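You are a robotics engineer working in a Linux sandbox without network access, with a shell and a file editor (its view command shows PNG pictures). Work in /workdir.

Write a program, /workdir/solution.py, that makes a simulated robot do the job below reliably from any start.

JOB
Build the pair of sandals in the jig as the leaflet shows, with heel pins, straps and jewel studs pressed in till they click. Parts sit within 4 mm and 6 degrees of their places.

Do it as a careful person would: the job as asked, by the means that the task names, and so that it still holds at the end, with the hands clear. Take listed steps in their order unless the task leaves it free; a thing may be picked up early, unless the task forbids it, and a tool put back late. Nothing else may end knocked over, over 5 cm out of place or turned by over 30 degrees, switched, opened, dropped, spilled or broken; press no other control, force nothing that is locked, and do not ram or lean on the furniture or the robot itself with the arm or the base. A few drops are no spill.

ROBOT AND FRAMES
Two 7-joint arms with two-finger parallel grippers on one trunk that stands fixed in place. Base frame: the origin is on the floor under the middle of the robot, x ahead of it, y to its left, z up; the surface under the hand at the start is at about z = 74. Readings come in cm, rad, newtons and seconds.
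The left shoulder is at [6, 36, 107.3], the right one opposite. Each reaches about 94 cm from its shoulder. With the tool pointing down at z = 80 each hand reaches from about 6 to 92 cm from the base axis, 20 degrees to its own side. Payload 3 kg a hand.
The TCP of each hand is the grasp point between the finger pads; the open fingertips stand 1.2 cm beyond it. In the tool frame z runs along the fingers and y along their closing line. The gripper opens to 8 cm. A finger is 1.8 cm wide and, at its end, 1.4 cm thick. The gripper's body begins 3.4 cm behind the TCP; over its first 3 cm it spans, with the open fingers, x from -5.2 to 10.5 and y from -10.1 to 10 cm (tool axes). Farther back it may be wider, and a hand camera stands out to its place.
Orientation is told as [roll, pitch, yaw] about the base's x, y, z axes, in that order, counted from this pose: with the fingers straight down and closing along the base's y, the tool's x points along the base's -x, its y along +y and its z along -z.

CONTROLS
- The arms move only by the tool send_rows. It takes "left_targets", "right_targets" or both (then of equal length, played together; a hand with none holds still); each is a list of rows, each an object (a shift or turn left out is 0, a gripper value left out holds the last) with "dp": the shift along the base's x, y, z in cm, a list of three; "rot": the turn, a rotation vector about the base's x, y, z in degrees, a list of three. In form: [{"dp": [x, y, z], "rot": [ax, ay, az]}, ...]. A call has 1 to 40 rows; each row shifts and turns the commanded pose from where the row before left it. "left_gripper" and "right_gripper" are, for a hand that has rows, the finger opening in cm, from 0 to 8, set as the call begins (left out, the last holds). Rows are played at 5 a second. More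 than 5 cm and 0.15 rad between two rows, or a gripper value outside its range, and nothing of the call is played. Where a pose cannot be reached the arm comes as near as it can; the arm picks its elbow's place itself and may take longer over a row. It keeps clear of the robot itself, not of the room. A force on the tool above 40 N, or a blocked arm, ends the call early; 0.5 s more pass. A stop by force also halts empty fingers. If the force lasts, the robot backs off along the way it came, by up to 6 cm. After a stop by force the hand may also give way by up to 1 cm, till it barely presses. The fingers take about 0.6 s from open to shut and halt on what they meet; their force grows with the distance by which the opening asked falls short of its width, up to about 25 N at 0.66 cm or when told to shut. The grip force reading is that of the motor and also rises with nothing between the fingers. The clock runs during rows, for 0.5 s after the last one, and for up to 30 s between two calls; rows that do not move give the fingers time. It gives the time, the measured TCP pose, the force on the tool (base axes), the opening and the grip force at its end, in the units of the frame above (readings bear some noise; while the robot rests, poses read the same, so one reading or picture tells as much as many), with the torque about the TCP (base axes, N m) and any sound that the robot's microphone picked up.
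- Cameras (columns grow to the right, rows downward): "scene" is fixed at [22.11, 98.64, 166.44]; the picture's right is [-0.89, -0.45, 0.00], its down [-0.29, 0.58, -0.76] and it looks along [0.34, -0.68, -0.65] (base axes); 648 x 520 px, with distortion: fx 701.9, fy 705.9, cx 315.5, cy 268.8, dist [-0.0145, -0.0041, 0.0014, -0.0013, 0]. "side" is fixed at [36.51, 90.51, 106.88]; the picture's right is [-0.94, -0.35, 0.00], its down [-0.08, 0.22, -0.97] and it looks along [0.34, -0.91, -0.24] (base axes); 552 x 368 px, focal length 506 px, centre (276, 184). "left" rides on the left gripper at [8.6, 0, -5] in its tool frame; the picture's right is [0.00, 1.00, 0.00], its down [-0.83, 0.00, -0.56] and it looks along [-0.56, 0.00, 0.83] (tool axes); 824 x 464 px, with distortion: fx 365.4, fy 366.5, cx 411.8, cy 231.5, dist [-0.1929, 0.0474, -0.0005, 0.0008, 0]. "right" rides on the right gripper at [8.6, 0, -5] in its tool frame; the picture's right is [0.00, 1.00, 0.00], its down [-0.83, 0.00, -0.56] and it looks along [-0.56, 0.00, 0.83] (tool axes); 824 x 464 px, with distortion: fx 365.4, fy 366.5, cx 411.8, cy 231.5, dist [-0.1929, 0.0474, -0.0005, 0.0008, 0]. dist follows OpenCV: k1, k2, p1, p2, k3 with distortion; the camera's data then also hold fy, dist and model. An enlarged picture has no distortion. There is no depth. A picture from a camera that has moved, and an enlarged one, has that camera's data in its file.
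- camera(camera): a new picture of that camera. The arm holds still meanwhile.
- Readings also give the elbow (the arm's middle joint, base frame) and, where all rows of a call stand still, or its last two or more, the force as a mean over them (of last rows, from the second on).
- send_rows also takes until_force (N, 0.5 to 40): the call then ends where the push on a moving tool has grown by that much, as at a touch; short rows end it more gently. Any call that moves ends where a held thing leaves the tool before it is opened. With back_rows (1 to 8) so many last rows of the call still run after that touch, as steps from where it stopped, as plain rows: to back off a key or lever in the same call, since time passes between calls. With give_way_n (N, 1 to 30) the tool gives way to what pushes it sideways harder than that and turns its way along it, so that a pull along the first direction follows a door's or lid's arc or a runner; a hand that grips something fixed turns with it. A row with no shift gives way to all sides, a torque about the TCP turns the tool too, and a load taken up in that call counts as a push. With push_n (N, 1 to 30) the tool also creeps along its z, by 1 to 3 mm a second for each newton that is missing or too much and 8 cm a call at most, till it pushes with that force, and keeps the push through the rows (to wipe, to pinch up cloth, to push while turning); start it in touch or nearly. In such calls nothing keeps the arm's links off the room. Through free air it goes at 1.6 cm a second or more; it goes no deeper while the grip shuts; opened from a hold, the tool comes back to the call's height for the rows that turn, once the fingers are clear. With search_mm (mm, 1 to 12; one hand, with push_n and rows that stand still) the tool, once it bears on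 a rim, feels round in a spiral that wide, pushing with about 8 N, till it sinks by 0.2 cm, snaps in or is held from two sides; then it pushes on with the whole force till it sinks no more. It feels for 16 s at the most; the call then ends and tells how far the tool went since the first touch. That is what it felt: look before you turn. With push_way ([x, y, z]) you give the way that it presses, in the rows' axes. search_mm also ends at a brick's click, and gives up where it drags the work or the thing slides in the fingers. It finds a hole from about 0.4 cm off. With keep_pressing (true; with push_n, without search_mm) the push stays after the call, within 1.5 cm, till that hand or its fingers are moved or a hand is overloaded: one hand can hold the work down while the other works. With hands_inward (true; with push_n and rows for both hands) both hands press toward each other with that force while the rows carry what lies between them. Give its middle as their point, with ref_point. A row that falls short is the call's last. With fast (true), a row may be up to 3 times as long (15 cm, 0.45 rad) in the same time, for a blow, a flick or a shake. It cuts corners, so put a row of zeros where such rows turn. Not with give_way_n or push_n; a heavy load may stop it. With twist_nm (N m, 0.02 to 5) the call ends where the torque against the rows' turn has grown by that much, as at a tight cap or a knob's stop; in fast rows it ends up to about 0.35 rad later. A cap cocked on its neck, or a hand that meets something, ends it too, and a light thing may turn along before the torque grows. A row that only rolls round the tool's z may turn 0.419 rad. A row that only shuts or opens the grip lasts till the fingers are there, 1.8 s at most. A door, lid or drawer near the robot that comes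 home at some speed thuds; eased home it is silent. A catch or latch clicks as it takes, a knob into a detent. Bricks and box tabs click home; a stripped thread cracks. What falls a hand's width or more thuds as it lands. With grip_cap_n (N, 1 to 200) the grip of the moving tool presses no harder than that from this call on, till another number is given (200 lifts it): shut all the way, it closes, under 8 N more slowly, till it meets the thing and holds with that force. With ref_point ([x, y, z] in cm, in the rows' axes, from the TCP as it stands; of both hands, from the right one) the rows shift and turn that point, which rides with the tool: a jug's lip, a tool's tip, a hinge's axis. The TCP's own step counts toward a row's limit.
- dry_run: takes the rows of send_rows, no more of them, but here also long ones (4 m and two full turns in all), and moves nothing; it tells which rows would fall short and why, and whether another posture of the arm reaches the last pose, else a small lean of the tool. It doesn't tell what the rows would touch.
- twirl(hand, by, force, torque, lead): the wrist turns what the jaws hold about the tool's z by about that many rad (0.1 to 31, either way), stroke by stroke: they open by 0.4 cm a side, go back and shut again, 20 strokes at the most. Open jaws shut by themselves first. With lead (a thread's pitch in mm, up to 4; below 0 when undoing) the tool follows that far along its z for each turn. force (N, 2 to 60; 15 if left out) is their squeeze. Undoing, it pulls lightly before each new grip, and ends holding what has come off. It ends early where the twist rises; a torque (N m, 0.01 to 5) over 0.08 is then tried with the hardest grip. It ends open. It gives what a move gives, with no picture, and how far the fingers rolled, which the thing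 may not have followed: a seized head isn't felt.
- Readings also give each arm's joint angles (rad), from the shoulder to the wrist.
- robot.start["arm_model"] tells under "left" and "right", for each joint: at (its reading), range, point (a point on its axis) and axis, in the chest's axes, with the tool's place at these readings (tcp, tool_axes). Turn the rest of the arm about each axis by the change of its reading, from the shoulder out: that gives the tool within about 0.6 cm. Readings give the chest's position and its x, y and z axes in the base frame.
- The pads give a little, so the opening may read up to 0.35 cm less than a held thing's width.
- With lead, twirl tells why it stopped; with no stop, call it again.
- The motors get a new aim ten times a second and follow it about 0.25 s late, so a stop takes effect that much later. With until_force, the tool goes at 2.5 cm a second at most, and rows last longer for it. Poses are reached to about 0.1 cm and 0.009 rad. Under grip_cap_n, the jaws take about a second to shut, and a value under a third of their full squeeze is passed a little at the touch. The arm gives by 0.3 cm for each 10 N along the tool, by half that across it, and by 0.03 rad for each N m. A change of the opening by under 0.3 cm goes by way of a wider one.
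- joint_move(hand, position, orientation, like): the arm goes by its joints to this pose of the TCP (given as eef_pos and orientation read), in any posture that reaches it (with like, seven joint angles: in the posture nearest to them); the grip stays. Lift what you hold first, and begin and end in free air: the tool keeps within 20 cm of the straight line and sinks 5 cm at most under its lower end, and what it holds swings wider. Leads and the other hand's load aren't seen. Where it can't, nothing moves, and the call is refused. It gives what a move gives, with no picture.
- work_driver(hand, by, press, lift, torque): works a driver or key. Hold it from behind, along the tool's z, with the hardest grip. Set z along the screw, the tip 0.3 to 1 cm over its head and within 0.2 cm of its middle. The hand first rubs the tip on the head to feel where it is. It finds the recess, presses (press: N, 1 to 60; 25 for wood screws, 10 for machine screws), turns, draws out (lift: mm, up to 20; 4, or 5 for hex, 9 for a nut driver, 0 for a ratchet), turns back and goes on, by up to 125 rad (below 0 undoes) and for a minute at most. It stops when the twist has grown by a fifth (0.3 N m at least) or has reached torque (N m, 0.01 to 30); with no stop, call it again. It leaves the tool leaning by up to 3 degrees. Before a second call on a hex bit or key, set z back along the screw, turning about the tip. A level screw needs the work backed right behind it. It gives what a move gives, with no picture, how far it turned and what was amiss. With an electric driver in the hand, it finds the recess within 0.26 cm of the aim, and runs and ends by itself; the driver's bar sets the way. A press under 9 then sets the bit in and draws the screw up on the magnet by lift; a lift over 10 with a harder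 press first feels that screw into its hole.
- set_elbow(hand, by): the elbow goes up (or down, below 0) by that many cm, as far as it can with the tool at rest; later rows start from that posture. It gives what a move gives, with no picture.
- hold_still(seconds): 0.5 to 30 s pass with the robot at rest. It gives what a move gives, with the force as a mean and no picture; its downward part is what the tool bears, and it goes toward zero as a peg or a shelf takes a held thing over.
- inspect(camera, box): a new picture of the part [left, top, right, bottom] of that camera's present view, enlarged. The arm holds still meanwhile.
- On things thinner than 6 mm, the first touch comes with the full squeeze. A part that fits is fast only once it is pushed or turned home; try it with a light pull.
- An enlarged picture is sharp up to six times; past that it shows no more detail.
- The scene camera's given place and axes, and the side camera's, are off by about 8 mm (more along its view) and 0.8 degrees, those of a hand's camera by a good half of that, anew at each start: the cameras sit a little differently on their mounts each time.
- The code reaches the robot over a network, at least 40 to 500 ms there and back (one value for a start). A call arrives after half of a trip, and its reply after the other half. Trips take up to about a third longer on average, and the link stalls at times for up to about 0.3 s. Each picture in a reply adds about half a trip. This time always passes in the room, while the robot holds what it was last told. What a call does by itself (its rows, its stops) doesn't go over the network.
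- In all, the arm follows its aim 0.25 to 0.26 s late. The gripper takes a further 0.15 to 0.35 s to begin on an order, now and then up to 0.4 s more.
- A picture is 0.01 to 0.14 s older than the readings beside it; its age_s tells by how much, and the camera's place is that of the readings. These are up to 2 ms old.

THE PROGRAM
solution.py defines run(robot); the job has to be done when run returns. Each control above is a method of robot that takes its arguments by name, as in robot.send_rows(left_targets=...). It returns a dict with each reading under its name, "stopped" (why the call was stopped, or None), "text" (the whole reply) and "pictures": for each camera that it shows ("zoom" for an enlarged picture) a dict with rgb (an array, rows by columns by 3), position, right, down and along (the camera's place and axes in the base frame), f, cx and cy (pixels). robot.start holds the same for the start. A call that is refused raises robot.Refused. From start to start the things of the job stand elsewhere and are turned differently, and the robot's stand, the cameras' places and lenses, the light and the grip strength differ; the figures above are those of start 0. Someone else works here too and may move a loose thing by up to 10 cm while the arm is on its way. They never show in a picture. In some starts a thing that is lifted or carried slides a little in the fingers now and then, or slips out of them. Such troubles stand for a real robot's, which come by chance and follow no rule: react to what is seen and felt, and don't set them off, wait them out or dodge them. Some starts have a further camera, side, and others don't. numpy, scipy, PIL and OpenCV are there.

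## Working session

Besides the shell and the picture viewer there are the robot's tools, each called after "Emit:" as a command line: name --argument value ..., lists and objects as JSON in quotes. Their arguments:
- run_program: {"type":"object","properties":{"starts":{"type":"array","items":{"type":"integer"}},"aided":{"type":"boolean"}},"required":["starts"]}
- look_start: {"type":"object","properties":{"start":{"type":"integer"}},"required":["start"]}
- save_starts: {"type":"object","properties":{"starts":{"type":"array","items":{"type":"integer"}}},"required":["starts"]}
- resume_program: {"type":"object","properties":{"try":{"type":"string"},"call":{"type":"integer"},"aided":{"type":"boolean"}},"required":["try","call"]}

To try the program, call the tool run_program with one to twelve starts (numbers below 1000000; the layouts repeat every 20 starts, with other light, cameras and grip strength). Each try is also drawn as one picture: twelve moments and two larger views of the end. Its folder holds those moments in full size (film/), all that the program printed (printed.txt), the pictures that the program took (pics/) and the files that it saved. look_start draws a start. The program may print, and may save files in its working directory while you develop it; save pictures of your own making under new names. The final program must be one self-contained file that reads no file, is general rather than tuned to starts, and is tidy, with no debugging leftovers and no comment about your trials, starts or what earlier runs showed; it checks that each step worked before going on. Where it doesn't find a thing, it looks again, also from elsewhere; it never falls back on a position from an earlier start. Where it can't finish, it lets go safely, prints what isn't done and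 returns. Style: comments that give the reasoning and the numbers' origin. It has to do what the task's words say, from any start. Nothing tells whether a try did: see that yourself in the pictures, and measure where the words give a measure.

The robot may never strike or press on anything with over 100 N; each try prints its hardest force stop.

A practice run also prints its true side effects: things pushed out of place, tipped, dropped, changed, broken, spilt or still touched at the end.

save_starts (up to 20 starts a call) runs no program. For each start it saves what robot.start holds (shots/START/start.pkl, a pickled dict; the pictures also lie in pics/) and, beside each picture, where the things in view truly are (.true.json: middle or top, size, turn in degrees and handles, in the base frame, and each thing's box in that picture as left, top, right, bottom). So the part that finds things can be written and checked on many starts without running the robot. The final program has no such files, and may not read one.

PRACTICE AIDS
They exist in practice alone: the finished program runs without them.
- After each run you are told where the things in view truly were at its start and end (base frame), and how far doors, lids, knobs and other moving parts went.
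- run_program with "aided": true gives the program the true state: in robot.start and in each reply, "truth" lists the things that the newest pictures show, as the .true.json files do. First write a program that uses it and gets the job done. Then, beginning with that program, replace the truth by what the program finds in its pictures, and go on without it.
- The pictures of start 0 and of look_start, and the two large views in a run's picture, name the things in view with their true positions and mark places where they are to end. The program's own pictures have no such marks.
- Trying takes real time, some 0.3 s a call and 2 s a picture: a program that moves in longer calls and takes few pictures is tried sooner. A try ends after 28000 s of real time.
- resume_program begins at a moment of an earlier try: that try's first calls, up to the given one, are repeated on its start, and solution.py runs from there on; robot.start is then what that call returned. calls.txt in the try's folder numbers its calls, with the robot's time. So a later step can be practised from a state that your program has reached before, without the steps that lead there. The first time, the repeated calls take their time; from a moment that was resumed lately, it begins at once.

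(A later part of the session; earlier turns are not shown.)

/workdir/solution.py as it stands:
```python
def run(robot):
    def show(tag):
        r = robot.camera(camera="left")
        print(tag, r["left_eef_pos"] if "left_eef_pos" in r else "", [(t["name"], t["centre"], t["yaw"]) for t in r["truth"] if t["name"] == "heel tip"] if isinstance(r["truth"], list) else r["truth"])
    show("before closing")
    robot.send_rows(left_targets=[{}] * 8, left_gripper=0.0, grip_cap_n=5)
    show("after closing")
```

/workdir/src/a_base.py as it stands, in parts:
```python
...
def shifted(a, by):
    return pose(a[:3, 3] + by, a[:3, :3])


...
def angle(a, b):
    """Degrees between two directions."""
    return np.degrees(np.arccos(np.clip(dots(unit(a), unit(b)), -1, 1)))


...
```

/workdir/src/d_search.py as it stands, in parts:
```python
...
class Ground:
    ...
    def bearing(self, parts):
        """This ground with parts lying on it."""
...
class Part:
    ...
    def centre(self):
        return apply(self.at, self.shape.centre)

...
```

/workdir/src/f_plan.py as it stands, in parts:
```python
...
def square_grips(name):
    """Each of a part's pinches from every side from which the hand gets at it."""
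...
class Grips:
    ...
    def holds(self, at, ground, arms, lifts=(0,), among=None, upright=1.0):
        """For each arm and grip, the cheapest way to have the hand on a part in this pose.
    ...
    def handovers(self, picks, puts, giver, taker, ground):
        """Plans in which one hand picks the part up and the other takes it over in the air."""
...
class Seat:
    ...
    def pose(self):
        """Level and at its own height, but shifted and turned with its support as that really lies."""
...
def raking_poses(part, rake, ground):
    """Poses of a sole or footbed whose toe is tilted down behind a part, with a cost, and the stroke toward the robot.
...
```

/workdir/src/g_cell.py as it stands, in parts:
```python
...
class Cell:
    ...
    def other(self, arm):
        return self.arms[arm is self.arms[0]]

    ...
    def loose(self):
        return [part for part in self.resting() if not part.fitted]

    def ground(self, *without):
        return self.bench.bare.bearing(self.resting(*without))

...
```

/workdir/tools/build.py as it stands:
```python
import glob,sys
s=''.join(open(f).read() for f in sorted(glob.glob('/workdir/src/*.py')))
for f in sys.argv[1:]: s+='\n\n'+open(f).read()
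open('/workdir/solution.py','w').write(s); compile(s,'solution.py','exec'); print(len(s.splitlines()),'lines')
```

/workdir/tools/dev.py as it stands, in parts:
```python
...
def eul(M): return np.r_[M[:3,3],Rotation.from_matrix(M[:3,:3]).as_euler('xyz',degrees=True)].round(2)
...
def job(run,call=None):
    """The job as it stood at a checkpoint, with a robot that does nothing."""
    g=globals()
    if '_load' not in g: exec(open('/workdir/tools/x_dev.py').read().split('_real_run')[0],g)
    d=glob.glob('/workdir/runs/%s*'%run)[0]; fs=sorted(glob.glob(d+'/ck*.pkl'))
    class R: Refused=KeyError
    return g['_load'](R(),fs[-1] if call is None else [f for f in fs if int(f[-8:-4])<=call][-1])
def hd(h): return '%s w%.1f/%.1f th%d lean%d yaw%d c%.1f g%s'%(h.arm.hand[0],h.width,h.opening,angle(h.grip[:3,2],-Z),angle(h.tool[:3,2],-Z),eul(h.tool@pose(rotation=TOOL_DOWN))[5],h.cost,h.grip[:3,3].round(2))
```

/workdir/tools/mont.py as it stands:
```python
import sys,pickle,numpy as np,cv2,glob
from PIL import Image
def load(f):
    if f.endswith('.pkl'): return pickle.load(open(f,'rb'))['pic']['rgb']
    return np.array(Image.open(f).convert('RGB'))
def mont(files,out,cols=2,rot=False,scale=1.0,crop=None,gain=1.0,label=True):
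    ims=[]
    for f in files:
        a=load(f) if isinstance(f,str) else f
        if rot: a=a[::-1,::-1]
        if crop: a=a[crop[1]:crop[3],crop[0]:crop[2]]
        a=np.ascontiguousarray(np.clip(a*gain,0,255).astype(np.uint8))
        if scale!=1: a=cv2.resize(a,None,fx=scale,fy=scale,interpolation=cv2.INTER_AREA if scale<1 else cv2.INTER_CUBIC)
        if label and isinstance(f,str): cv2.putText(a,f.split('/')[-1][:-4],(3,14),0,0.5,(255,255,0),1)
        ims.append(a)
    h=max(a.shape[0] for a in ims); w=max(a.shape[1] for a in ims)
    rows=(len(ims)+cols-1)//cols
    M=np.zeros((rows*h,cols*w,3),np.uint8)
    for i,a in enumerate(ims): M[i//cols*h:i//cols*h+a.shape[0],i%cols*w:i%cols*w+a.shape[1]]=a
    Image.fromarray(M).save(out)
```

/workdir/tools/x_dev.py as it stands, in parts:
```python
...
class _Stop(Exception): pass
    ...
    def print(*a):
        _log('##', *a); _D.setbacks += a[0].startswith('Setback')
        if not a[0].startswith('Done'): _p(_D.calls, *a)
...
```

```bash
cd /workdir; python tools/build.py; cd tools; export OMP_NUM_THREADS=1 PYTHONPATH=$PYTHONPATH:/workdir/tools; cat > t10.py <<'E'
from dev import *
j=job('029_start163',230)
p=min([q for q in j.loose() if q.name=='heel tip'],key=lambda q:np.linalg.norm(q.centre()[:2]-(46,26))); at0=p.at.copy()
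print([(q.name,eul(q.at)[[0,1,2,5]]) for q in j.loose()])
p.at=pose((45.9,26.07,0),at0[:3,:3])
for rake in [o for o in j.loose() if o.name.endswith(('sole','footbed'))]:
    g=j.ground(p,rake); grips=square_grips(rake.name); cov=g.bearing([p])
    picks=grips.holds(rake.at,cov,j.arms)
    print(rake.name,eul(rake.at),len(picks))
    for a in j.arms:
        hs=[h for h in picks.values() if h.arm is a]
        print('  ',a.hand,sorted({(int(round(angle(h.grip[:3,2],-Z)*np.sign(h.grip[0,2]))),round(h.width,1)) for h in hs}))
    P=sorted(raking_poses(p,rake,g),key=lambda f:f[0]); 
    for c,at,tr in P[:3]:
        st=grips.holds(at,cov,j.arms); en=grips.holds(shifted(at,tr),g,j.arms)
        print('    pose',eul(at),tr,len(st),len(en),sorted({(h.arm.hand[0],int(round(angle(h.grip[:3,2],-Z)*np.sign(h.grip[0,2]))),round(h.width,1)) for h in st.values()}))
E
python t10.py
```

```text
2887 lines
[('heel tip', array([27.23,  4.01,  0.33, -0.29])), ('left sole', array([-0.01, 16.52,  5.  ,  0.  ])), ('left footbed', array([ -9.02, -36.39,   0.92, -90.31])), ('shank', array([  0.1 , -43.69,   0.62,  28.91])), ('right sole', array([ -0.01, -16.51,   4.99,  -0.04])), ('right footbed', array([ -0.04, -27.6 ,   5.03,  -0.01])), ('tall strap', array([ -8.94,  45.2 ,   0.97, -89.79])), ('heel', array([ 22.49, -43.86,   0.01, -50.93])), ('low strap', array([ 38.43, -36.93,   0.95,  19.89])), ('tall strap', array([ 13.89,  33.03,   1.35, 123.72])), ('low strap', array([20.22, 41.2 ,  0.93, 76.82])), ('shank', array([19.12, 22.09,  2.26, 77.01])), ('stud', array([-0.57, 39.25,  0.66, -3.81])), ('pin', array([-10.81,  17.14,   1.65, 146.29])), ('pin', array([ 40.18, -28.66,   1.65,  74.92])), ('heel', array([26.56, 12.35,  0.43,  5.88])), ('stud', array([ 28.59, -24.89,   2.28,   2.63])),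 ('heel tip', array([ 45.93,  26.07,   0.01, -85.83]))]
left sole [-0.01 16.52  5.    0.04  0.16  0.  ] 106
   left [(-54, np.float64(5.4)), (-45, np.float64(5.4)), (-36, np.float64(5.4)), (-27, np.float64(5.4)), (-27, np.float64(5.6)), (-18, np.float64(5.4)), (-18, np.float64(5.6)), (-9, np.float64(5.4)), (-9, np.float64(5.5)), (-9, np.float64(5.6)), (0, np.float64(5.4)), (0, np.float64(5.5)), (0, np.float64(5.6)), (9, np.float64(5.4)), (9, np.float64(5.5)), (9, np.float64(5.6)), (18, np.float64(5.4)), (27, np.float64(5.4))]
   right [(0, np.float64(5.5)), (9, np.float64(5.5)), (9, np.float64(5.6)), (18, np.float64(5.4)), (27, np.float64(5.4))]
    pose [ 38.    28.34  17.23   0.    45.   -15.  ] [-10.63   2.85  -0.  ] 189 275 [('l', 63, np.float64(5.5)), ('l', 63, np.float64(5.6)), ('l', 72, np.float64(5.5)), ('l', 81, np.float64(5.5)), ('l', 90, np.float64(0.6)), ('l', 90, np.float64(5.5)), ('l', 99, np.float64(5.5)), ('l', 108, np.float64(5.5))]
    pose [ 36.84  28.65  17.83   0.    45.   -15.  ] [-10.63   2.85  -0.  ] 194 280 [('l', 63, np.float64(5.5)), ('l', 63, np.float64(5.6)), ('l', 72, np.float64(5.5)), ('l', 81, np.float64(5.5)), ('l', 90, np.float64(0.6)), ('l', 90, np.float64(5.5)), ('l', 99, np.float64(5.5)), ('l', 108, np.float64(5.5))]
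    pose [37.72 27.72 17.23  0.   45.    0.  ] [-11.  -0.  -0.] 200 282 [('l', 63, np.float64(5.5)), ('l', 63, np.float64(5.6)), ('l', 72, np.float64(5.5)), ('l', 81, np.float64(5.5)), ('l', 90, np.float64(0.6)), ('l', 90, np.float64(5.5)), ('l', 99, np.float64(5.5)), ('l', 108, np.float64(5.5))]
left footbed [ -9.02 -36.39   0.92   0.12 -17.52 -90.31] 246
   left [(-36, np.float64(5.4)), (-36, np.float64(5.5)), (-27, np.float64(5.4)), (-27, np.float64(5.5)), (-18, np.float64(5.3)), (-18, np.float64(5.4)), (-18, np.float64(5.5)), (-9, np.float64(5.3)), (-9, np.float64(5.4)), (-9, np.float64(5.5)), (0, np.float64(5.3)), (0, np.float64(5.5)), (9, np.float64(5.3))]
   right [(-63, np.float64(5.4)), (-63, np.float64(5.5)), (-54, np.float64(5.3)), (-54, np.float64(5.4)), (-54, np.float64(5.5)), (-45, np.float64(5.3)), (-45, np.float64(5.4)), (-45, np.float64(5.5)), (-36, np.float64(5.3)), (-36, np.float64(5.4)), (-36, np.float64(5.5)), (-27, np.float64(5.3)), (-27, np.float64(5.4)), (-27, np.float64(5.5)), (-18, np.float64(5.3)), (-18, np.float64(5.4)), (-18, np.float64(5.5)), (-9, np.float64(5.3)), (-9, np.float64(5.4)), (-9, np.float64(5.5)), (0, np.float64(5.3)), (0, np.float64(5.5)), (9, np.float64(5.3))]
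    pose [ 38.    28.34  17.23   0.    45.   -15.  ] [-10.63   2.85  -0.  ] 189 275 [('l', 63, np.float64(5.4)), ('l', 63, np.float64(5.5)), ('l', 72, np.float64(5.4)), ('l', 81, np.float64(5.4)), ('l', 90, np.float64(0.5)), ('l', 90, np.float64(5.4)), ('l', 99, np.float64(5.4)), ('l', 108, np.float64(5.4))]
    pose [ 36.84  28.65  17.84   0.    45.   -15.  ] [-10.63   2.85  -0.  ] 195 280 [('l', 63, np.float64(5.4)), ('l', 63, np.float64(5.5)), ('l', 72, np.float64(5.4)), ('l', 81, np.float64(5.4)), ('l', 90, np.float64(0.5)), ('l', 90, np.float64(5.4)), ('l', 99, np.float64(5.4)), ('l', 108, np.float64(5.4))]
    pose [37.72 27.72 17.23  0.   45.    0.  ] [-11.  -0.  -0.] 200 282 [('l', 63, np.float64(5.4)), ('l', 63, np.float64(5.5)), ('l', 72, np.float64(5.4)), ('l', 81, np.float64(5.4)), ('l', 90, np.float64(0.5)), ('l', 90, np.float64(5.4)), ('l', 99, np.float64(5.4)), ('l', 108, np.float64(5.4))]
right sole [ -0.01 -16.51   4.99   0.03   0.14  -0.04] 164
   left [(-36, np.float64(5.4)), (-27, np.float64(5.4)), (-18, np.float64(5.4)), (-18, np.float64(5.6)), (-9, np.float64(5.4)), (-9, np.float64(5.5)), (-9, np.float64(5.6)), (0, np.float64(5.4)), (0, np.float64(5.5)), (0, np.float64(5.6)), (9, np.float64(5.4)), (9, np.float64(5.5)), (9, np.float64(5.6)), (18, np.float64(5.4)), (27, np.float64(5.4))]
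   right [(-54, np.float64(5.4)), (-45, np.float64(5.4)), (-36, np.float64(5.4)), (-27, np.float64(5.4)), (-18, np.float64(5.4)), (-18, np.float64(5.6)), (-9, np.float64(5.4)), (-9, np.float64(5.5)), (-9, np.float64(5.6)), (0, np.float64(5.4)), (0, np.float64(5.5)), (0, np.float64(5.6)), (9, np.float64(5.4)), (9, np.float64(5.5)), (9, np.float64(5.6)), (18, np.float64(5.4)), (27, np.float64(5.4))]
    pose [ 38.    28.34  17.23   0.    45.   -15.  ] [-10.63   2.85  -0.  ] 189 275 [('l', 63, np.float64(5.5)), ('l', 63, np.float64(5.6)), ('l', 72, np.float64(5.5)), ('l', 81, np.float64(5.5)), ('l', 90, np.float64(0.6)), ('l', 90, np.float64(5.5)), ('l', 99, np.float64(5.5)), ('l', 108, np.float64(5.5))]
    pose [ 38.82  30.31  17.23   0.    45.   -30.  ] [-9.53  5.5  -0.  ] 153 223 [('l', 63, np.float64(5.5)), ('l', 72, np.float64(5.5)), ('l', 81, np.float64(5.5)), ('l', 90, np.float64(0.6)), ('l', 90, np.float64(5.5)), ('l', 99, np.float64(5.5)), ('l', 108, np.float64(5.5))]
    pose [ 36.84  28.65  17.85   0.    45.   -15.  ] [-10.63   2.85  -0.  ] 194 280 [('l', 63, np.float64(5.5)), ('l', 63, np.float64(5.6)), ('l', 72, np.float64(5.5)), ('l', 81, np.float64(5.5)), ('l', 90, np.float64(0.6)), ('l', 90, np.float64(5.5)), ('l', 99, np.float64(5.5)), ('l', 108, np.float64(5.5))]
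right footbed [ -0.04 -27.6    5.03   0.03  -0.03  -0.01] 162
   left [(-18, np.float64(5.3)), (-18, np.float64(5.5)), (-9, np.float64(5.3)), (-9, np.float64(5.4)), (-9, np.float64(5.5)), (0, np.float64(5.3)), (0, np.float64(5.4)), (0, np.float64(5.5)), (9, np.float64(5.3)), (9, np.float64(5.4)), (9, np.float64(5.5)), (18, np.float64(5.3)), (27, np.float64(5.3))]
   right [(-54, np.float64(5.3)), (-45, np.float64(5.3)), (-36, np.float64(5.3)), (-27, np.float64(5.3)), (-18, np.float64(5.3)), (-18, np.float64(5.5)), (-9, np.float64(5.3)), (-9, np.float64(5.4)), (-9, np.float64(5.5)), (0, np.float64(5.3)), (0, np.float64(5.4)), (0, np.float64(5.5)), (9, np.float64(5.3)), (9, np.float64(5.4)), (9, np.float64(5.5)), (18, np.float64(5.3)), (27, np.float64(5.3))]
    pose [ 38.    28.34  17.23   0.    45.   -15.  ] [-10.63   2.85  -0.  ] 189 275 [('l', 63, np.float64(5.4)), ('l', 63, np.float64(5.5)), ('l', 72, np.float64(5.4)), ('l', 81, np.float64(5.4)), ('l', 90, np.float64(0.5)), ('l', 90, np.float64(5.4)), ('l', 99, np.float64(5.4)), ('l', 108, np.float64(5.4))]
    pose [ 38.82  30.31  17.23   0.    45.   -30.  ] [-9.53  5.5  -0.  ] 154 223 [('l', 63, np.float64(5.4)), ('l', 72, np.float64(5.4)), ('l', 81, np.float64(5.4)), ('l', 90, np.float64(0.5)), ('l', 90, np.float64(5.4)), ('l', 99, np.float64(5.4)), ('l', 108, np.float64(5.4))]
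    pose [37.72 27.72 17.23  0.   45.    0.  ] [-11.  -0.  -0.] 200 282 [('l', 63, np.float64(5.4)), ('l', 63, np.float64(5.5)), ('l', 72, np.float64(5.4)), ('l', 81, np.float64(5.4)), ('l', 90, np.float64(0.5)), ('l', 90, np.float64(5.4)), ('l', 99, np.float64(5.4)), ('l', 108, np.float64(5.4))]
```

```bash
cd /workdir; cat src/e_arm.py
```

```text
# ---------------------------------------------------------------- the hand's bulk

# Gripper body, the box on its back, the camera with its stalk, and the wrist.
BODY = [box(-2.1, 2.1, -10.2, 10.2, -10, -3.4), box(-5.2, -2.1, -1.7, 1.7, -8, -4.4),
        box(6.8, 10.6, -1.5, 1.5, -7.5, -3.2), box(2.1, 8, -1.5, 1.5, -11, -7), lathe(0, 0, [(5, -21), (5, -10)], 8)]
# The same as a few balls (x, y, z, radius), to keep the two hands apart. The last holds the wrist's links.
BALLS = np.array([[0, 0, -1, 4], [0, 6, -5, 6], [0, -6, -5, 6], [8.6, 0, -6, 4], [0, 0, -13, 7], [0, 0, -22, 13]])


def skin_of(solids, spacing):
    shape = Shape(solids, step=spacing)
    points = np.vstack([shape.hull, shape.edge, scatter(shape.triangles, 0.8 * spacing)[0]])
    return points[np.unique(np.floor(points / spacing * 1.5), axis=0, return_index=True)[1]]


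PAD, BACKING, SHAFT = finger_solids(0)[:3]
PAD_POINTS = skin_of([np.concatenate([PAD[:, :2], BACKING[:, 2:]], axis=1)], 0.33)
SHAFT_POINTS, BODY_POINTS, BODY_DETAIL = skin_of([SHAFT], 0.55), skin_of(BODY, 1.6), skin_of(BODY[:4], 0.6)


def placed(poses, points):
    """These points, given in each of many poses' own frames, in the outer frame."""
    return points @ poses[:, :3, :3].transpose(0, 2, 1) + poses[:, None, :3, 3]


def room_under(ground, tools, points, wider):
    """For each pose, the least height of these points of the tool over things that are taken as so much wider."""
    spots = (placed(np.float32(some), np.float32(points)) for some in np.array_split(tools, 1 + len(tools) // 200))
    return np.concatenate([(s[..., 2] - ground.at(s, wider)).min(axis=1) for s in spots])


def finger_room(ground, tools, openings, margin=0.0):
    """The pads may come within 0.04 cm of what is under them; the coarser points of the shafts need more room."""
    room = np.full(len(tools), np.inf)
    for side in (1, -1):
        moved = tools.copy()
        moved[:, :3, 3] += side * np.broadcast_to(openings, len(tools))[:, None] / 2 * tools[:, :3, 1]
        for points, above in ((PAD_POINTS, 0.04), (SHAFT_POINTS, 0.1 + margin / 2)):
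            room = np.minimum(room, room_under(ground, moved, points * [1, side, 1], 0.1 + margin) - above)
    return room


def headroom(ground, tools, openings, margin=0.0):
    """By how much each pose keeps the hand above the ground, with things taken as wider by a margin.

    The body's coarse points need much room. Where that alone rules a pose out, finer points decide.
    """
    fingers = finger_room(ground, tools, openings, margin)
    body = room_under(ground, tools, BODY_POINTS, 0.6 + margin) - 0.4 - margin
    close = np.nonzero((body < 0) & (fingers > -0.5))[0]
    close = close[room_under(ground, tools[close], BODY_POINTS, 0.1 + margin) > 0.25 + margin]
    body[close] = room_under(ground, tools[close], BODY_DETAIL, 0.25 + margin) - 0.25 - margin
    return np.minimum(fingers, body)


def hands_gap(tools, other):
    """The gap between a hand in each of these poses and the other hand."""
    distances = np.linalg.norm(placed(tools, BALLS[:, :3])[:, :, None] - apply(other, BALLS[:, :3]), axis=-1)
    return (distances - BALLS[:, 3:] - BALLS[:, 3]).min(axis=(1, 2))


def divided(start, path, shift, degrees):
    """The poses along a path, at most so many cm and degrees apart."""
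    poses = []
    for a, b in zip([start] + path, path):
        count = max(np.linalg.norm(b[:3, 3] - a[:3, 3]) / shift, np.degrees(np.linalg.norm(turn_between(a, b))) / degrees)
        poses += [blend(a, b, (i + 1) / np.ceil(count)) for i in range(int(np.ceil(count))) if count > 1e-4]
    return poses


def viewpoint(target, distance, heading, slant):
    """The tool's pose that has its camera look at a point, toward a heading and so far off the vertical.

    The point is kept 10 degrees above the picture's middle, well away from the fingers.
    """
    rotation = turn(Z, heading) @ turn(Y, 24 - slant) @ TOOL_DOWN
    sight = turn(Z, heading) @ turn(Y, -slant) @ -Z
    return pose(target - distance * sight - rotation @ CAMERA[:3, 3], rotation)


# ---------------------------------------------------------------- the arms

class Trouble(Exception):
    """A step didn't go as it should."""


class Dropped(Trouble):
    def __init__(self, arm):
        super().__init__(f"the {arm.load.part.name} slipped out of the {arm.hand} hand")
        self.arm = arm


# What a hand holds: the part, its pose in the tool's frame, the width between the pads, and the attempts to lay it down.
Load = collections.namedtuple("Load", "part at width attempts", defaults=[0])
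# cm that a hand on its way keeps from things beside it. It cuts corners, so with less room it goes more slowly.
MARGINS = (1.2, 0.5, 0)
TOUCH = 5       # N; well over the force reading's noise of about 1 N, and too little to do harm


class Link:
    """The robot, its latest readings, and the count of the clicks that it has heard."""

    def __init__(self, robot):
        self.robot, self.readings, self.clicks, self.arms = robot, robot.start, 0, []

    def play(self, rows, rest=1, **options):
        """Plays each hand's rows together, then some still ones, as the arms follow 0.25 s late."""
        count = max(len(own) for own in rows.values()) + rest
        for first in range(0, count, 40):
            padded = {hand + "_targets": (own + [{}] * (count - len(own)))[first:first + 40] for hand, own in rows.items()}
            self.readings = self.robot.send_rows(**padded, **options)
            self.clicks += sum(str(self.readings.get("heard")).count(word) for word in ("snap", "click"))
            for arm in self.arms:
                gone = f"({arm.hand} hand): the held thing left" in str(self.readings["stopped"])
                if arm.load and (gone or arm.read("opening") < min(0.12, arm.load.width - 0.4)):
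                    raise Dropped(arm)
            if self.readings["stopped"]:
                break
        return self.readings["stopped"]


class Arm:
    """One arm with its hand and camera. Poses are told in the bench's frame."""

    def __init__(self, link, hand, base):
        start = link.robot.start
        self.link, self.hand, self.base = link, hand, base
        link.arms.append(self)
        self.camera = CAMERA        # the camera's pose in the tool's frame, as the pictures tell it
        self.mount, self.cast = np.eye(4), np.zeros(3)      # how the real camera differs from that, and in colour
        self.lens = {key: start["pictures"][hand][key] for key in ("f", "fy", "cx", "cy", "dist")}
        self.size = np.array(start["pictures"][hand]["rgb"].shape[1::-1])
        self.eye = View(start["pictures"][hand])
        self.shots = [(self.reading(), self.eye.told)]      # the tool's reading and the camera's told pose at each picture
        self.load = None
        model, chest = start["arm_model"][hand], pose(start["chest position"], np.transpose(start["chest axes"]))
        self.home, self.limits = np.array(model["at"]), np.array(model["range"]).T
        self.limits[0, 3] = max(self.limits[0, 3], 0.5)       # the elbow is straight at about 0.47 rad
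        self.pivots, self.axes = apply(chest, model["point"]), unit(model["axis"]) @ chest[:3, :3].T
        self.end = chest @ pose(model["tcp"], np.transpose(model["tool_axes"]))

    def read(self, name):
        return np.array(self.link.readings[f"{self.hand}_{name}"])

    def reading(self):
        return pose(self.read("eef_pos"), Rotation.from_euler("xyz", self.read("orientation")).as_matrix() @ TOOL_DOWN)

    def place_camera(self):
        """Finds the camera's told place on this hand: what turns with the hand of the gap between pictures and readings.

        The rest of the gap is a bias of the readings. The small weights settle the share along the upright axis.
        """
        readings, told = np.array(self.shots).swapaxes(0, 1)
        gaps = (told @ inverse(CAMERA) - readings)[:, :3, 3].ravel()
        slopes = np.vstack([np.c_[reading[:3, :3], np.eye(3)] for reading in readings])
        shift = np.linalg.solve(slopes.T @ slopes + np.diag(np.repeat([0.01, 0.1], 3)), slopes.T @ gaps)[:3]
        self.camera = shifted(CAMERA, shift)

    def tool(self):
        """The tool's pose as a picture would tell it, since all measuring rests on pictures.

        The readings bear a small bias and some noise; a picture taken since the last move takes out both.
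        """
        reading, back = self.reading(), inverse(self.camera)
        shots = self.shots[-1:] if np.allclose(reading, self.shots[-1][0]) else self.shots[-15:]
        bias = np.median([twist_between(then, told @ back, then[:3, 3]) for then, told in shots], axis=0)
        return inverse(self.base) @ twisted(reading, bias, reading[:3, 3])

    def fingers(self):
        return apply(self.tool(), mesh(finger_solids(self.read("opening"))))

    def triangles(self):
        return np.concatenate([self.fingers(), apply(self.tool(), mesh(BODY))])

    def look(self, points=None, margin=1.0):
        """A picture, enlarged round these points if there are any."""
        if points is None:
            picture = self.link.robot.camera(camera=self.hand)["pictures"][self.hand]
        else:
            picture = self.link.robot.inspect(camera=self.hand, box=self.frame(points, margin))["pictures"]["zoom"]
        view = View(picture, self.hand, self.mount, self.cast)
        self.shots.append((self.reading(), view.told))
        view.pose = inverse(self.base) @ view.pose
        view.screens = view.local(self.fingers())
        return view

    def would_see(self, tool, points, blockers):
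        """The share of these points that the camera would see from a pose of the tool."""
        self.eye.pose = tool @ CAMERA
        return 1 - self.eye.hides(points, blockers).mean()

    def frame(self, points, margin):
        """The box in the camera's own picture that holds these points; it is no smaller than stays sharp."""
        local = apply(inverse(self.tool() @ self.camera @ self.mount), points)
        flat = np.clip(local[:, :2] / np.maximum(local[:, 2:], 1), -1.2, 1.2)
        square, (k1, k2, *_) = (flat ** 2).sum(axis=1, keepdims=True), self.lens["dist"]
        pixels = flat * (1 + k1 * square + k2 * square ** 2) * self.lens["f"] + [self.lens["cx"], self.lens["cy"]]
        half = np.ptp(pixels, axis=0) / 2 + margin * self.lens["f"] / max(np.median(local[:, 2]), 5)
        half = self.size * np.clip((half / self.size).max(), 1 / 12, 1 / 2)
        middle = np.clip((pixels.min(axis=0) + pixels.max(axis=0)) / 2, half, self.size - half)
        return [int(value) for value in np.r_[middle - half, middle + half]]

    def forward(self, joints):
        """For rows of joint angles: the tool's poses, and the joints' points and axes, in the base frame."""
        rotation, shift = np.tile(np.eye(3), (len(joints), 1, 1)), np.zeros((len(joints), 3))
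        pivots, axes = [], []
        for pivot, axis, change in zip(self.pivots, self.axes, (joints - self.home).T):
            pivots.append(rotation @ pivot + shift)
            axes.append(rotation @ axis)
            rotation = rotation @ Rotation.from_rotvec(np.outer(change, axis)).as_matrix()
            shift = pivots[-1] - rotation @ pivot
        return many_poses(shift, rotation) @ self.end, np.stack(pivots, axis=1), np.stack(axes, axis=1)

    def reach_left(self, tools):
        """The cm that the stretched arm, 71.9 to the wrist, has to spare. The wrist is 20.7 cm behind the TCP and 8.8 aside."""
        goals = self.base @ tools
        span = goals[:, :3, 3] - 20.7 * goals[:, :3, 2] - self.pivots[0]
        return 71.9 - np.hypot(dots(span, goals[:, :3, 2]), np.linalg.norm(np.cross(span, goals[:, :3, 2]), axis=1) - 8.8)

    def may_reach(self, tools):
        return self.reach_left(tools) > 0.3

    def postures(self, tools):
        """Joint angles for many poses (damped least squares from the start's posture), and which are reached."""
        goals, (low, high) = self.base @ tools, self.limits
        joints = np.tile(self.home, (len(goals), 1))
        stiffness = np.array([1, 1, 0.5, 1, 0.7, 1, 3])     # the last joint is to do the turning about the tool
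        for step in range(16):
            reached, pivots, axes = self.forward(joints)
            errors = np.c_[(goals - reached)[:, :3, 3] / 30,
                           Rotation.from_matrix(goals[:, :3, :3] @ reached[:, :3, :3].transpose(0, 2, 1)).as_rotvec()]
            slopes = np.concatenate([np.cross(axes, reached[:, None, :3, 3] - pivots) / 30, axes], axis=2) * stiffness[:, None]
            normal = slopes.transpose(0, 2, 1) @ slopes + np.eye(6) * (0.1 if step < 5 else 0.002)
            change = (slopes @ np.linalg.solve(normal, errors[..., None]))[..., 0] * stiffness
            change[:, :6] *= np.minimum(1, 0.5 / np.maximum(np.abs(change[:, :6]).max(axis=1, keepdims=True), 1e-9))
            joints = joints + change
            joints[:, :6] = np.clip(joints[:, :6], low[:6], high[:6])
        # As far as the wrist is straight, joints 5 and 7 turn the hand alike. Where they make well over half a turn
        # together, the robot goes the other way round.
        middle = (low[6] + high[6]) / 2
        joints[:, 6] -= 2 * np.pi * np.round((joints[:, 6] - middle) / (2 * np.pi))
        total = joints[:, 6] - middle + joints[:, 4] * dots(axes[:, 4], axes[:, 6])
        joints[:, 6] -= 2 * np.pi * np.sign(total) * (np.abs(total) > np.pi + 0.7)
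        return joints, np.abs(errors).max(axis=1) < 0.005

    def wrist_room(self, joints, ground):
        """By how much the wrist and the forearm clear the ground; they come low behind a leaning hand.

        They are taken as balls of 5.7 cm: three along the wrist's axis, where the forearm bulges out, and two further up.
        """
        _, pivots, axes = self.forward(joints)
        wrist, across, up = pivots[:, 5], axes[:, 5], unit(pivots[:, 3] - pivots[:, 5])
        balls = apply(inverse(self.base), np.stack([wrist + a * across + b * up for a, b in (
            (-1, 0), (3, 0), (7, 0), (6, 10), (2, 20))], axis=1))
        return (balls[..., 2] - np.maximum(ground.at(balls, 3.5) + 5.7, ground.at(balls, 6) + 4)).min(axis=1)

    def solve(self, tools, ground):
        """Joint angles for many poses, and each one's strain.

        The strain grows as a joint nears its limit, arm or wrist get straight or the hand crosses to the other side.
        It is infinite where the pose is out of reach, or the wrist would come within 0.7 cm of something.
        """
        joints, reached = np.tile(self.home, (len(tools), 1)), self.may_reach(tools)
        if reached.any():
            joints[reached], reached[reached.copy()] = self.postures(tools[reached])
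        spare = np.minimum(joints - self.limits[0], self.limits[1] - joints)
        strain = 8 * (np.maximum(0.5 - spare, 0) ** 2).sum(axis=1) + 0.3 * joints[:, 4] ** 2
        strain += 4 * np.maximum(0.4 - joints[:, 5], 0) ** 2
        strain += (np.maximum(-SIDE[self.hand] * (self.base @ tools)[:, 1, 3], 0) / 25) ** 2
        room = self.wrist_room(joints, ground)
        strain += 0.12 * np.maximum(4 - room, 0) ** 2 + 0.16 * np.maximum(4 - self.reach_left(tools), 0) ** 2
        return joints, np.where(reached & (spare.min(axis=1) > 0.08) & (room > 0.7), strain, np.inf)

    def rows(self, poses):
        """Rows that lead from the present pose through these."""
        turned = self.base[:3, :3]
        return [{"dp": (turned @ (b - a)[:3, 3]).tolist(), "rot": np.degrees(turned @ turn_between(a, b)).tolist()}
                for a, b in zip([self.tool()] + poses, poses)]

    def can_follow(self, path):
        return "every row is in reach" in self.link.robot.dry_run(**{self.hand + "_targets": self.rows(path)})["text"]

    def follow(self, path, shift=4.5, opening=None, **options):
        """Moves along a path, so many cm a row; tells why it was stopped, if it was.

        It isn't sent beyond its reach, where the elbow would snap through to the wrong side.
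        """
        here = self.tool()
        poses = divided(here, path, shift, 8)
        if self.reach_left(np.array([here] + poses)).min() < min(0.1, self.reach_left(here[None])[0] - 0.05):
            raise Trouble(f"the {self.hand} arm is too short")
        if opening is not None:
            options[self.hand + "_gripper"] = float(np.clip(opening, 0, 8))
        stopped = self.link.play({self.hand: self.rows(poses)}, **options)
        late = "left the tool" in str(stopped)        # a loss that has been dealt with may be told one call late
        return self.follow(path, shift, **options) if late else stopped

    def feel(self, goal, force):
        """Goes straight to a pose or to a touch. It slows down toward the end, where a touch is likeliest."""
        here = self.tool()
        length = np.linalg.norm((goal - here)[:3, 3])
        path = [blend(goal, here, left / length) for left in (0.9, 0.65, 0.45, 0.3, 0.15) if left < length - 0.1]
        return self.follow(path + [goal], 0.4, until_force=force)

    def move(self, path, shift=4.5, opening=None, **options):
        """Follows a path through free air, where the hand has to arrive. After a push it falls short at first."""
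        stopped = self.follow(path, shift, opening, **options)
        if not stopped and 0.4 < self.misses(path[-1]) < 2.5:
            stopped = self.follow(path[-1:], 1)
        if stopped or self.misses(path[-1]) > 0.6:
            raise Trouble(f"the {self.hand} hand didn't arrive ({stopped or 'out of reach'})")
        if self.touches():
            raise Trouble(f"the {self.hand} hand touches something")

    def touches(self):
        return np.linalg.norm(self.read("wrist_force")) > TOUCH

    def misses(self, goal):
        """How far the hand is from a pose; a turn counts by its effect 8 cm away."""
        here = self.tool()
        return max(np.linalg.norm((goal - here)[:3, 3]), 8 * np.linalg.norm(turn_between(here, goal)))

    def settle(self, goal):
        """Takes out what a move leaves of an error, up to 0.1 cm and 0.009 rad. The joints stick over less."""
        for _ in range(3):
            here = self.tool()
            off = np.linalg.norm((goal - here)[:3, 3]) > 0.07 or np.linalg.norm(turn_between(here, goal)) > 0.009
            if off and not self.touches():
                self.follow([goal])

    def wound_up(self):
        """With the upper arm upright, joints 1 and 3 share an axis and drift apart, till one of them is at its end."""
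        return np.abs(self.read("joint angles")[[0, 2]]).max() > 1.2

    def overstretched(self):
        """Once the elbow is past straight, rows can't bring the hand back toward the shoulder."""
        return self.read("joint angles")[3] < self.limits[0, 3] - 0.05

    def unwind(self, goal):
        """Goes to a pose by the joints, into the usual posture with the elbow up. The hand swings about on the way."""
        like, reading = self.postures(goal[None])[0][0], self.base @ goal
        turns = Rotation.from_matrix(reading[:3, :3] @ TOOL_DOWN).as_euler("xyz")
        self.link.readings = self.link.robot.joint_move(hand=self.hand, position=reading[:3, 3].tolist(),
                                                        orientation=turns.tolist(), like=like.tolist())

    def route(self, goal, ground, other=None, start=None, margin=MARGINS[0]):
        """The lowest way to a pose that keeps a margin: up, across and down, and round the leaflet or the other hand.

        The hand turns as it would if the joints moved evenly, so that none of them runs into its limit.
        """
        here = self.tool() if start is None else start
        joints = self.postures(np.array([here, goal]))[0]
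        if start is None:       # the readings tell which way round the wrist has gone
            joints[0, 6] += 2 * np.pi * np.round((self.read("joint angles") - joints[0])[[4, 6]].sum() / (2 * np.pi))
        turns = [here] + [inverse(self.base) @ t for t in self.forward(np.linspace(*joints, 4)[1:3])[0]] + [goal]
        if np.abs(joints[1] - joints[0])[4:].max() < 1.5:
            turns = [here, goal]
        for height, limit in itertools.product((0, 8, 11, 14, 18, 22, 27), (99, 22)):
            lifted = [shifted(end, Z * max(height - end[2, 3], 0)) for end in (here, goal)]
            ends = [end[:3, 3] - X * max(end[0, 3] - limit, 0) for end in lifted]
            across = [pose(p, t[:3, :3]) for p, t in zip(np.linspace(*ends, len(turns)), turns)]
            poses = np.array([lifted[0]] + divided(lifted[0], across + lifted[1:], 1.5, 6))
            room = min(headroom(ground, poses, opening, margin).min() for opening in (2, 8))
            if self.load:
                points = placed(poses, apply(self.load.at, self.load.part.shape.points[::3]))
                room = min(room, (points[..., 2] - ground.at(points, 1 + 1.25 * margin)).min())
            reached = self.reach_left(poses).min() > min(0.3, *self.reach_left(np.array([here, goal]))) - 0.04
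            if room > 1.2 and reached and (other is None or hands_gap(np.r_[poses, [goal]], other).min() > 1.5):
                if self.wrist_room(self.postures(poses[::2])[0], ground).min() > 0.6 + 0.75 * margin:
                    return [lifted[0]] + across + [lifted[1], goal]
        return None

    def any_route(self, goal, ground, other=None, start=None):
        """A route with the widest margin that there is room for, and the cm a row at which it may be followed."""
        for margin in MARGINS:
            path = self.route(goal, ground, other, start, margin)
            if path:
                return path, 1.5 + 2.5 * margin
        return None, 0
```

```bash
cd /workdir/tools; export OMP_NUM_THREADS=1 PYTHONPATH=$PYTHONPATH:/workdir/tools; cat > t10.py <<'E'
from dev import *
j=job('029_start163',230)
p=min([q for q in j.loose() if q.name=='heel tip'],key=lambda q:np.linalg.norm(q.centre()[:2]-(46,26))); at0=p.at.copy()
print(SOLE, TOE, p.shape.hull.max(0), p.shape.hull.min(0))
p.at=pose((45.9,26.07,0),at0[:3,:3])
for rake in [o for o in j.loose() if o.name.endswith(('sole','footbed'))]:
    g=j.ground(p,rake); grips=square_grips(rake.name); cov=g.bearing([p])
    picks=grips.holds(rake.at,cov,j.arms)
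    print(rake.name,eul(rake.at),len(picks))
    P=sorted(raking_poses(p,rake,g),key=lambda f:f[0]); 
    for c,at,tr in P[:1]:
        t=time.time()
        st=grips.holds(at,cov,j.arms); en=grips.holds(shifted(at,tr),g,j.arms)
        puts={k:h for k,h in st.items() if k in en}
        for a in j.arms:
            H=sorted(grips.handovers(picks,puts,a,j.other(a),cov),key=lambda p:p.cost)
            print('  ',a.hand,len(H),'%.1fs'%(time.time()-t))
            for h in H[:2]: print('     %.1f'%h.cost,hd(h.pick),'|',hd(h.put),eul(h.meeting))
E
python t10.py; sed -n 1,219p ../src/g_cell.py
```

```text
[[-2.8  -0.58  0.58  0.  ]
 [-2.5  -1.3   1.3   0.  ]
 [-1.8  -2.09  2.09  0.  ]
 [-0.6  -2.7   2.7   0.  ]
 [ 1.   -2.77  2.77  0.  ]
 [ 2.4  -2.79  2.8   0.  ]
 [ 3.6  -2.6   2.85 -0.28]
 [ 6.2  -1.92  3.09 -1.93]
 [ 9.   -2.84  3.56 -3.68]
 [10.5  -3.5   3.76 -4.  ]
 [12.   -3.9   3.9  -4.  ]
 [13.85 -3.89  3.89 -4.  ]
 [15.95 -3.59  3.59 -4.  ]
 [17.75 -3.3   2.45 -4.  ]
 [19.   -3.06  1.   -4.  ]
 [19.65 -2.76 -0.15 -4.  ]
 [19.8  -2.36 -0.85 -4.  ]] [19.8  0.  -4. ] [1.7 1.8 1.8] [-2.3 -1.8  0. ]
left sole [-0.01 16.52  5.    0.04  0.16  0.  ] 106
   left 0 0.6s
   right 8 1.5s
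     11.4 r w5.4/6.4 th17 lean17 yaw-176 c4.6 g[ 5.97  0.5  -0.92] | l w5.5/6.5 th99 lean53 yaw165 c2.2 g[-0.18  0.    0.24] [  -7.      0.     13.     16.15   19.11 -107.88]
     11.6 r w5.4/6.4 th17 lean17 yaw-176 c4.6 g[ 5.97  0.5  -0.92] | l w5.5/6.5 th99 lean54 yaw-15 c2.3 g[-0.18  0.    0.24] [  -7.      0.     13.    -16.7    35.04 -101.39]
left footbed [ -9.02 -36.39   0.92   0.12 -17.52 -90.31] 246
   left 0 0.6s
   right 8 1.6s
     5.4 r w5.3/6.3 th8 lean8 yaw93 c0.5 g[ 6.26  0.52 -1.3 ] | l w5.4/6.4 th72 lean27 yaw-15 c0.4 g[-0.16  0.    0.37] [  -7.      0.     19.      9.99   11.51 -113.42]
     5.7 r w5.3/6.3 th18 lean1 yaw93 c0.6 g[ 6.32  0.53 -1.32] | l w5.4/6.4 th72 lean27 yaw-15 c0.4 g[-0.16  0.    0.37] [ -7.     0.    19.     9.2  -12.28 -94.52]
right sole [ -0.01 -16.51   4.99   0.03   0.14  -0.04] 164
   left 0 0.5s
   right 8 1.6s
     4.9 r w5.4/6.4 th0 lean0 yaw175 c0.0 g[ 6.2  -0.52 -1.25] | l w5.5/6.5 th81 lean36 yaw-15 c0.7 g[-0.18  0.    0.36] [  -7.      0.     19.      9.99   11.51 -113.42]
     5.0 r w5.4/6.4 th8 lean9 yaw175 c0.0 g[ 6.26 -0.52 -1.25] | l w5.5/6.5 th72 lean27 yaw-15 c0.4 g[-0.16  0.    0.42] [ -7.     0.    19.   -15.37  43.5  -87.75]
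right footbed [ -0.04 -27.6    5.03   0.03  -0.03  -0.01] 162
   left 0 0.5s
   right 8 1.5s
     4.9 r w5.3/6.3 th0 lean0 yaw175 c0.0 g[ 6.2  -0.52 -1.3 ] | l w5.4/6.4 th81 lean36 yaw-15 c0.7 g[-0.18  0.    0.31] [  -7.      0.     19.      9.99   11.51 -113.42]
     5.0 r w5.3/6.3 th8 lean8 yaw175 c0.0 g[ 6.26 -0.52 -1.3 ] | l w5.4/6.4 th72 lean27 yaw-15 c0.4 g[-0.16  0.    0.37] [ -7.     0.    19.   -15.37  43.5  -87.75]


# ---------------------------------------------------------------- getting about and looking

# Where the left camera looks for an overview (x, y, heading, slant); the right one mirrors it. Every spot
# that a hand can reach is seen from the front and from a side, with about 13 pixels to a cm.
SURVEY = np.array([(-3, 14, 0, 15), (-3, 38, 0, 15), (15, 38, 0, 18), (12, 14, 0, 18), (24, 14, 0, 25), (33, 31, 0, 33),
                   (30, 27, -70, 30), (10, 4, -90, 30), (6, 32, -90, 24), (6, 36, 90, 24), (32, 33, 60, 30)])
AREA = np.array([(TABLE_EDGE, -48), (47, 48)])
TABLE = 74      # its height in the base frame, as the robot's data give it


class Cell:
    """The two arms at the bench: how they get about, and how they find the parts."""

    def __init__(self, robot):
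        pictures = robot.start["pictures"]
        base = find_bench([View(pictures[name]) for name in ("left", "right", "scene")], TABLE)
        self.link, self.bench = Link(robot), Bench()
        self.arms = [Arm(self.link, hand, base) for hand in HANDS]
        self.surveys, self.calibrated = 0, False
        self.mishaps = Trouble, robot.Refused, ValueError       # the last where a picture shows too little to fit
        self.lost = []      # spots near which a part has gone missing

    def other(self, arm):
        return self.arms[arm is self.arms[0]]

    def resting(self, *without):
        return self.bench.others(*without, *(arm.load.part for arm in self.arms if arm.load))

    def loose(self):
        return [part for part in self.resting() if not part.fitted]

    def ground(self, *without):
        return self.bench.bare.bearing(self.resting(*without))

    def go(self, arm, goal, opening=None):
        """Takes a hand to a pose; the other one makes room first if it is idle and in the way."""
        other, ground = self.other(arm), self.ground()
        if not other.load and other.misses(self.parking(other)) > 1:
            path = SIDE[arm.hand] * (goal[1, 3] - other.tool()[1, 3]) > 0 and arm.route(goal, ground, other.tool())
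            if not path or not arm.can_follow(path):
                self.park(other)
        path, shift = arm.any_route(goal, ground, other.tool())
        if path and not other.load and not arm.can_follow(path):
            self.park(other)
            self.turn_aside(arm, goal)
            path, shift = arm.any_route(goal, ground, other.tool())
        if not path:
            raise Trouble(f"there is no clear way for the {arm.hand} hand")
        arm.move(path, shift, opening)

    def turn_aside(self, arm, goal):
        """Where rows would wind a joint up to its end, the hand takes on a goal's turn high over the bare table.

        The robot refuses that where a leaning hand would swing too wide; then the hand is turned upright instead.
        """
        spot, now = (-8, 25 * SIDE[arm.hand], 24), arm.tool()[:3, :3]
        path, shift = arm.any_route(pose(spot, now), self.ground())
        if path and not arm.follow(path, shift):
            try:
                arm.unwind(pose(spot, goal[:3, :3]))
            except self.link.robot.Refused:
                arm.follow([pose(spot, align(now[:, 2], -Z) @ now)])
                arm.unwind(pose(spot, TOOL_DOWN))

    def parking(self, arm):
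        """Out to the side, before the shoulder and 27 cm above the table."""
        return pose(apply(inverse(arm.base), (42, 57 * SIDE[arm.hand], 101)), TOOL_DOWN)

    def park(self, arm):
        """Where rows fall short, with a joint at its end, the hand goes the rest of the way by its joints."""
        goal = self.parking(arm)
        if arm.misses(goal) > 1:
            path, shift = arm.any_route(goal, self.ground())
            if arm.follow(path or [shifted(arm.tool(), 10 * Z - 10 * X), goal], shift or 2):
                raise Trouble(f"the {arm.hand} hand met something")
        if arm.wound_up() or arm.misses(goal) > 1:
            arm.unwind(goal)

    def rise(self, arm, back=0.0):
        """Takes an empty hand back along its fingers, then up till they can open or shut freely."""
        away, ground = arm.tool() @ pose(-back * Z), self.ground()
        room = min(headroom(ground, away[None], opening, 0.3)[0] for opening in (0, 3, 6, 8))
        if back or room < 1:
            arm.move([away, shifted(away, Z * np.clip(1.5 - room, 1.5, 12))], 1.2)

    def survey(self):
        """Both hands take pictures of the whole bench at once; each survey does so from other stops."""
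        views, ground = [], self.ground()
        for arm in self.arms * (self.surveys > 0):
            self.park(arm)
        for x, y, heading, slant in SURVEY + np.array([(0, 0, 0, 0), (-4, 4, 25, 5), (3, 2, -25, -4)])[self.surveys % 3]:
            rows = {}
            for arm in self.arms:
                goal = viewpoint(np.array([x, y * SIDE[arm.hand], 0]), 28.5, heading * SIDE[arm.hand], slant)
                path = np.isfinite(arm.solve(goal[None], ground)[1][0]) and arm.route(goal, ground)
                if path:
                    rows[arm.hand] = arm.rows(divided(arm.tool(), path, 4.5, 8))
            if rows:
                self.link.play(rows, rest=2, **{hand + "_gripper": 8 for hand in rows})
                views += [arm.look() for arm in self.arms if arm.hand in rows]
        self.surveys += 1
        return views

    def calibrate(self, views):
        """Ties each arm's readings and camera to the bench; each arm has its own small errors.

        The fit finds the bench from about 1 cm off, so it is begun at several places. Where it is right it scores about 0.7.
        """
        for view in views:
            view.pose = view.told
        rough, scores = find_bench(views, TABLE), []
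        for arm in self.arms:
            own = [view for view in views if view.hand == arm.hand]
            arm.cast = np.median([view.off_colour() + view.cast for view in own], axis=0)
            for view in own:
                view.cast = arm.cast
            arm.place_camera()
            tries = [calibrate(own, arm.camera, shifted(rough, by), pose()) for by in (0, X, -X, Y, -Y)]
            base, mount, score = calibrate(own, arm.camera, *max(tries, key=lambda found: found[2])[:2])
            arm.base, arm.mount = (base, mount) if score > 0.5 else (rough, pose())
            scores.append(score)
            for view in own:
                view.pose = inverse(arm.base) @ view.pose
        if min(scores) <= 0.5:
            raise Trouble("the jig and the racks aren't where they seemed to be")
        self.bench.find_leaflet(views)
        self.calibrated = True

    def take_vantage(self, arm, points, blockers, eyes, distances, slants, axes=(1, 1, 1)):
        """Takes a camera to where it sees most of some points, and crosswise, in these axes, to how other eyes do."""
        target, other, ground = (points.min(axis=0) + points.max(axis=0)) / 2, self.other(arm), self.ground()
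        points = points[::max(1, len(points) // 60)]
        spots = np.array(list(itertools.product(distances, range(-140, 141, 20), slants)))
        tools = np.array([viewpoint(target, *spot) for spot in spots])
        joints, strain = arm.solve(tools, ground)
        free = (headroom(ground, tools, 8, 1.5) > 1.5) & (strain < 1.5) & ((hands_gap(tools, other.tool()) > 2.5) | (not other.load))
        if free.any():
            cost = 0.2 * strain + 0.06 * np.abs(joints - arm.read("joint angles")).max(axis=1) + 0.3 * spots[:, 0] / distances[0]
            tools, cost, blockers = tools[free], cost[free], np.concatenate(blockers)
            seen = np.array([arm.would_see(tool, points, blockers) for tool in tools])
            sights, fresh = unit((target - (tools @ CAMERA)[:, :3, 3]) * axes), 0.87        # the sine of 60 degrees
            for eye in eyes:
                fresh = np.minimum(fresh, np.linalg.norm(np.cross(sights, unit((target - eye) * axes)), axis=1))
            for tool in tools[np.argsort(cost - seen / max(seen.max(), 0.01) * fresh)[:12]]:
                path = arm.route(tool, ground, other.tool() if other.load else None)
                if path and (not other.load or arm.can_follow(path)):
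                    return self.go(arm, tool, 8)
        raise Trouble(f"the {arm.hand} camera can't get a view")

    def look_round(self, points, count, margin, without=(), views=()):
        """Adds enlarged pictures of some points from so many new sides."""
        middle, views = points.mean(axis=0), list(views)
        arm = min(self.arms, key=lambda a: np.linalg.norm(a.tool()[:2, 3] - middle[:2]) - 2 * SIDE[a.hand] * apply(a.base, middle)[1])
        distance = max(17, 1.7 * np.linalg.norm(points - middle, axis=1).max())
        for _ in range(count):
            self.take_vantage(arm, points + 0.1 * Z, self.bench.blockers(self.resting(*without), middle),
                              [view.pose[:3, 3] for view in views], (distance, distance + 8), (15, 30, 45))
            views.append(arm.look(points, margin))
        return views

    def examine(self, part):
        """Reads a part anew from close by. If it isn't there, it counts as missing."""
        views = self.look_round(part.points(), 2, 2.5, [part])
        reading = self.bench.read_again(part, views, thorough=True)
        if reading.score < CLEAR:
            views = self.look_round(part.points(), 1, 3.5, [part], views)
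            reading = self.bench.read_again(part, views, thorough=True)
        part.examined = True
        if reading.score > SEEN:
            part.adopt(reading)
        elif not part.fitted:
            self.bench.parts.remove(part)
            self.bench.phantoms.append(part)
            if not self.search_close(views, part.centre()):
                self.lost.append(part.centre())

    def examine_unclear(self):
        for part in self.resting():
            if part.score < CLEAR and not part.examined:
                self.examine(part)

    def search_close(self, views, spot):
        """Searches close pictures for the missing parts, and tells whether they showed any."""
        count = len(self.bench.parts)
        reach = 5 + max(SHAPES[name].radius for name in self.bench.missing())
        self.bench.search(views, spot[:2] - reach, spot[:2] + reach)
        return len(self.bench.parts) > count

    def take_stock(self, views, low, high):
        """Strikes out the loose parts that these pictures don't bear out, then finds the missing ones.

        Whatever is unclear gets a look from close by.
        """
        for part in self.loose():
            if (low < part.centre()[:2]).all() and (part.centre()[:2] < high).all():
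                reading = self.bench.judge(part.name, part.at, views, self.resting(part), self.ground(part))
                if len(reading.views) > 1 and (reading.score < 0.4 or apart(part.shape, part.at, reading.at) > 0.8):
                    self.bench.parts.remove(part)
        doubts, visited = self.bench.search(views, low, high), []
        self.examine_unclear()
        for doubt in doubts:
            fresh = all(np.linalg.norm(doubt.centre() - spot) > 4 for spot in visited)
            if doubt.name in self.bench.missing() and fresh and len(visited) < 4 and doubt.score > 0.15:
                visited.append(doubt.centre())
                self.search_close(self.look_round(doubt.points(), 3, 3.5), doubt.centre())

    def find_lost(self):
        """Someone may have moved a part by up to 10 cm, and one that falls mostly rolls no farther."""
        while self.lost:
            spot, count = self.lost.pop(), len(self.bench.missing())
            if count:
                around = np.r_[ring(circle(*spot[:2], 12, 12), 0), ring(circle(*spot[:2], 6, 6), 0)]
                around[:, 2] = np.minimum(self.bench.bare.at(around, 0), 6) + 0.5
                reach = 13 + max(SHAPES[name].radius for name in self.bench.missing())
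                self.take_stock(self.look_round(around, 4, 3), spot[:2] - reach, spot[:2] + reach)
                if len(self.bench.missing()) >= count and not self.lost:
                    self.take_stock(self.survey(), *AREA)
```

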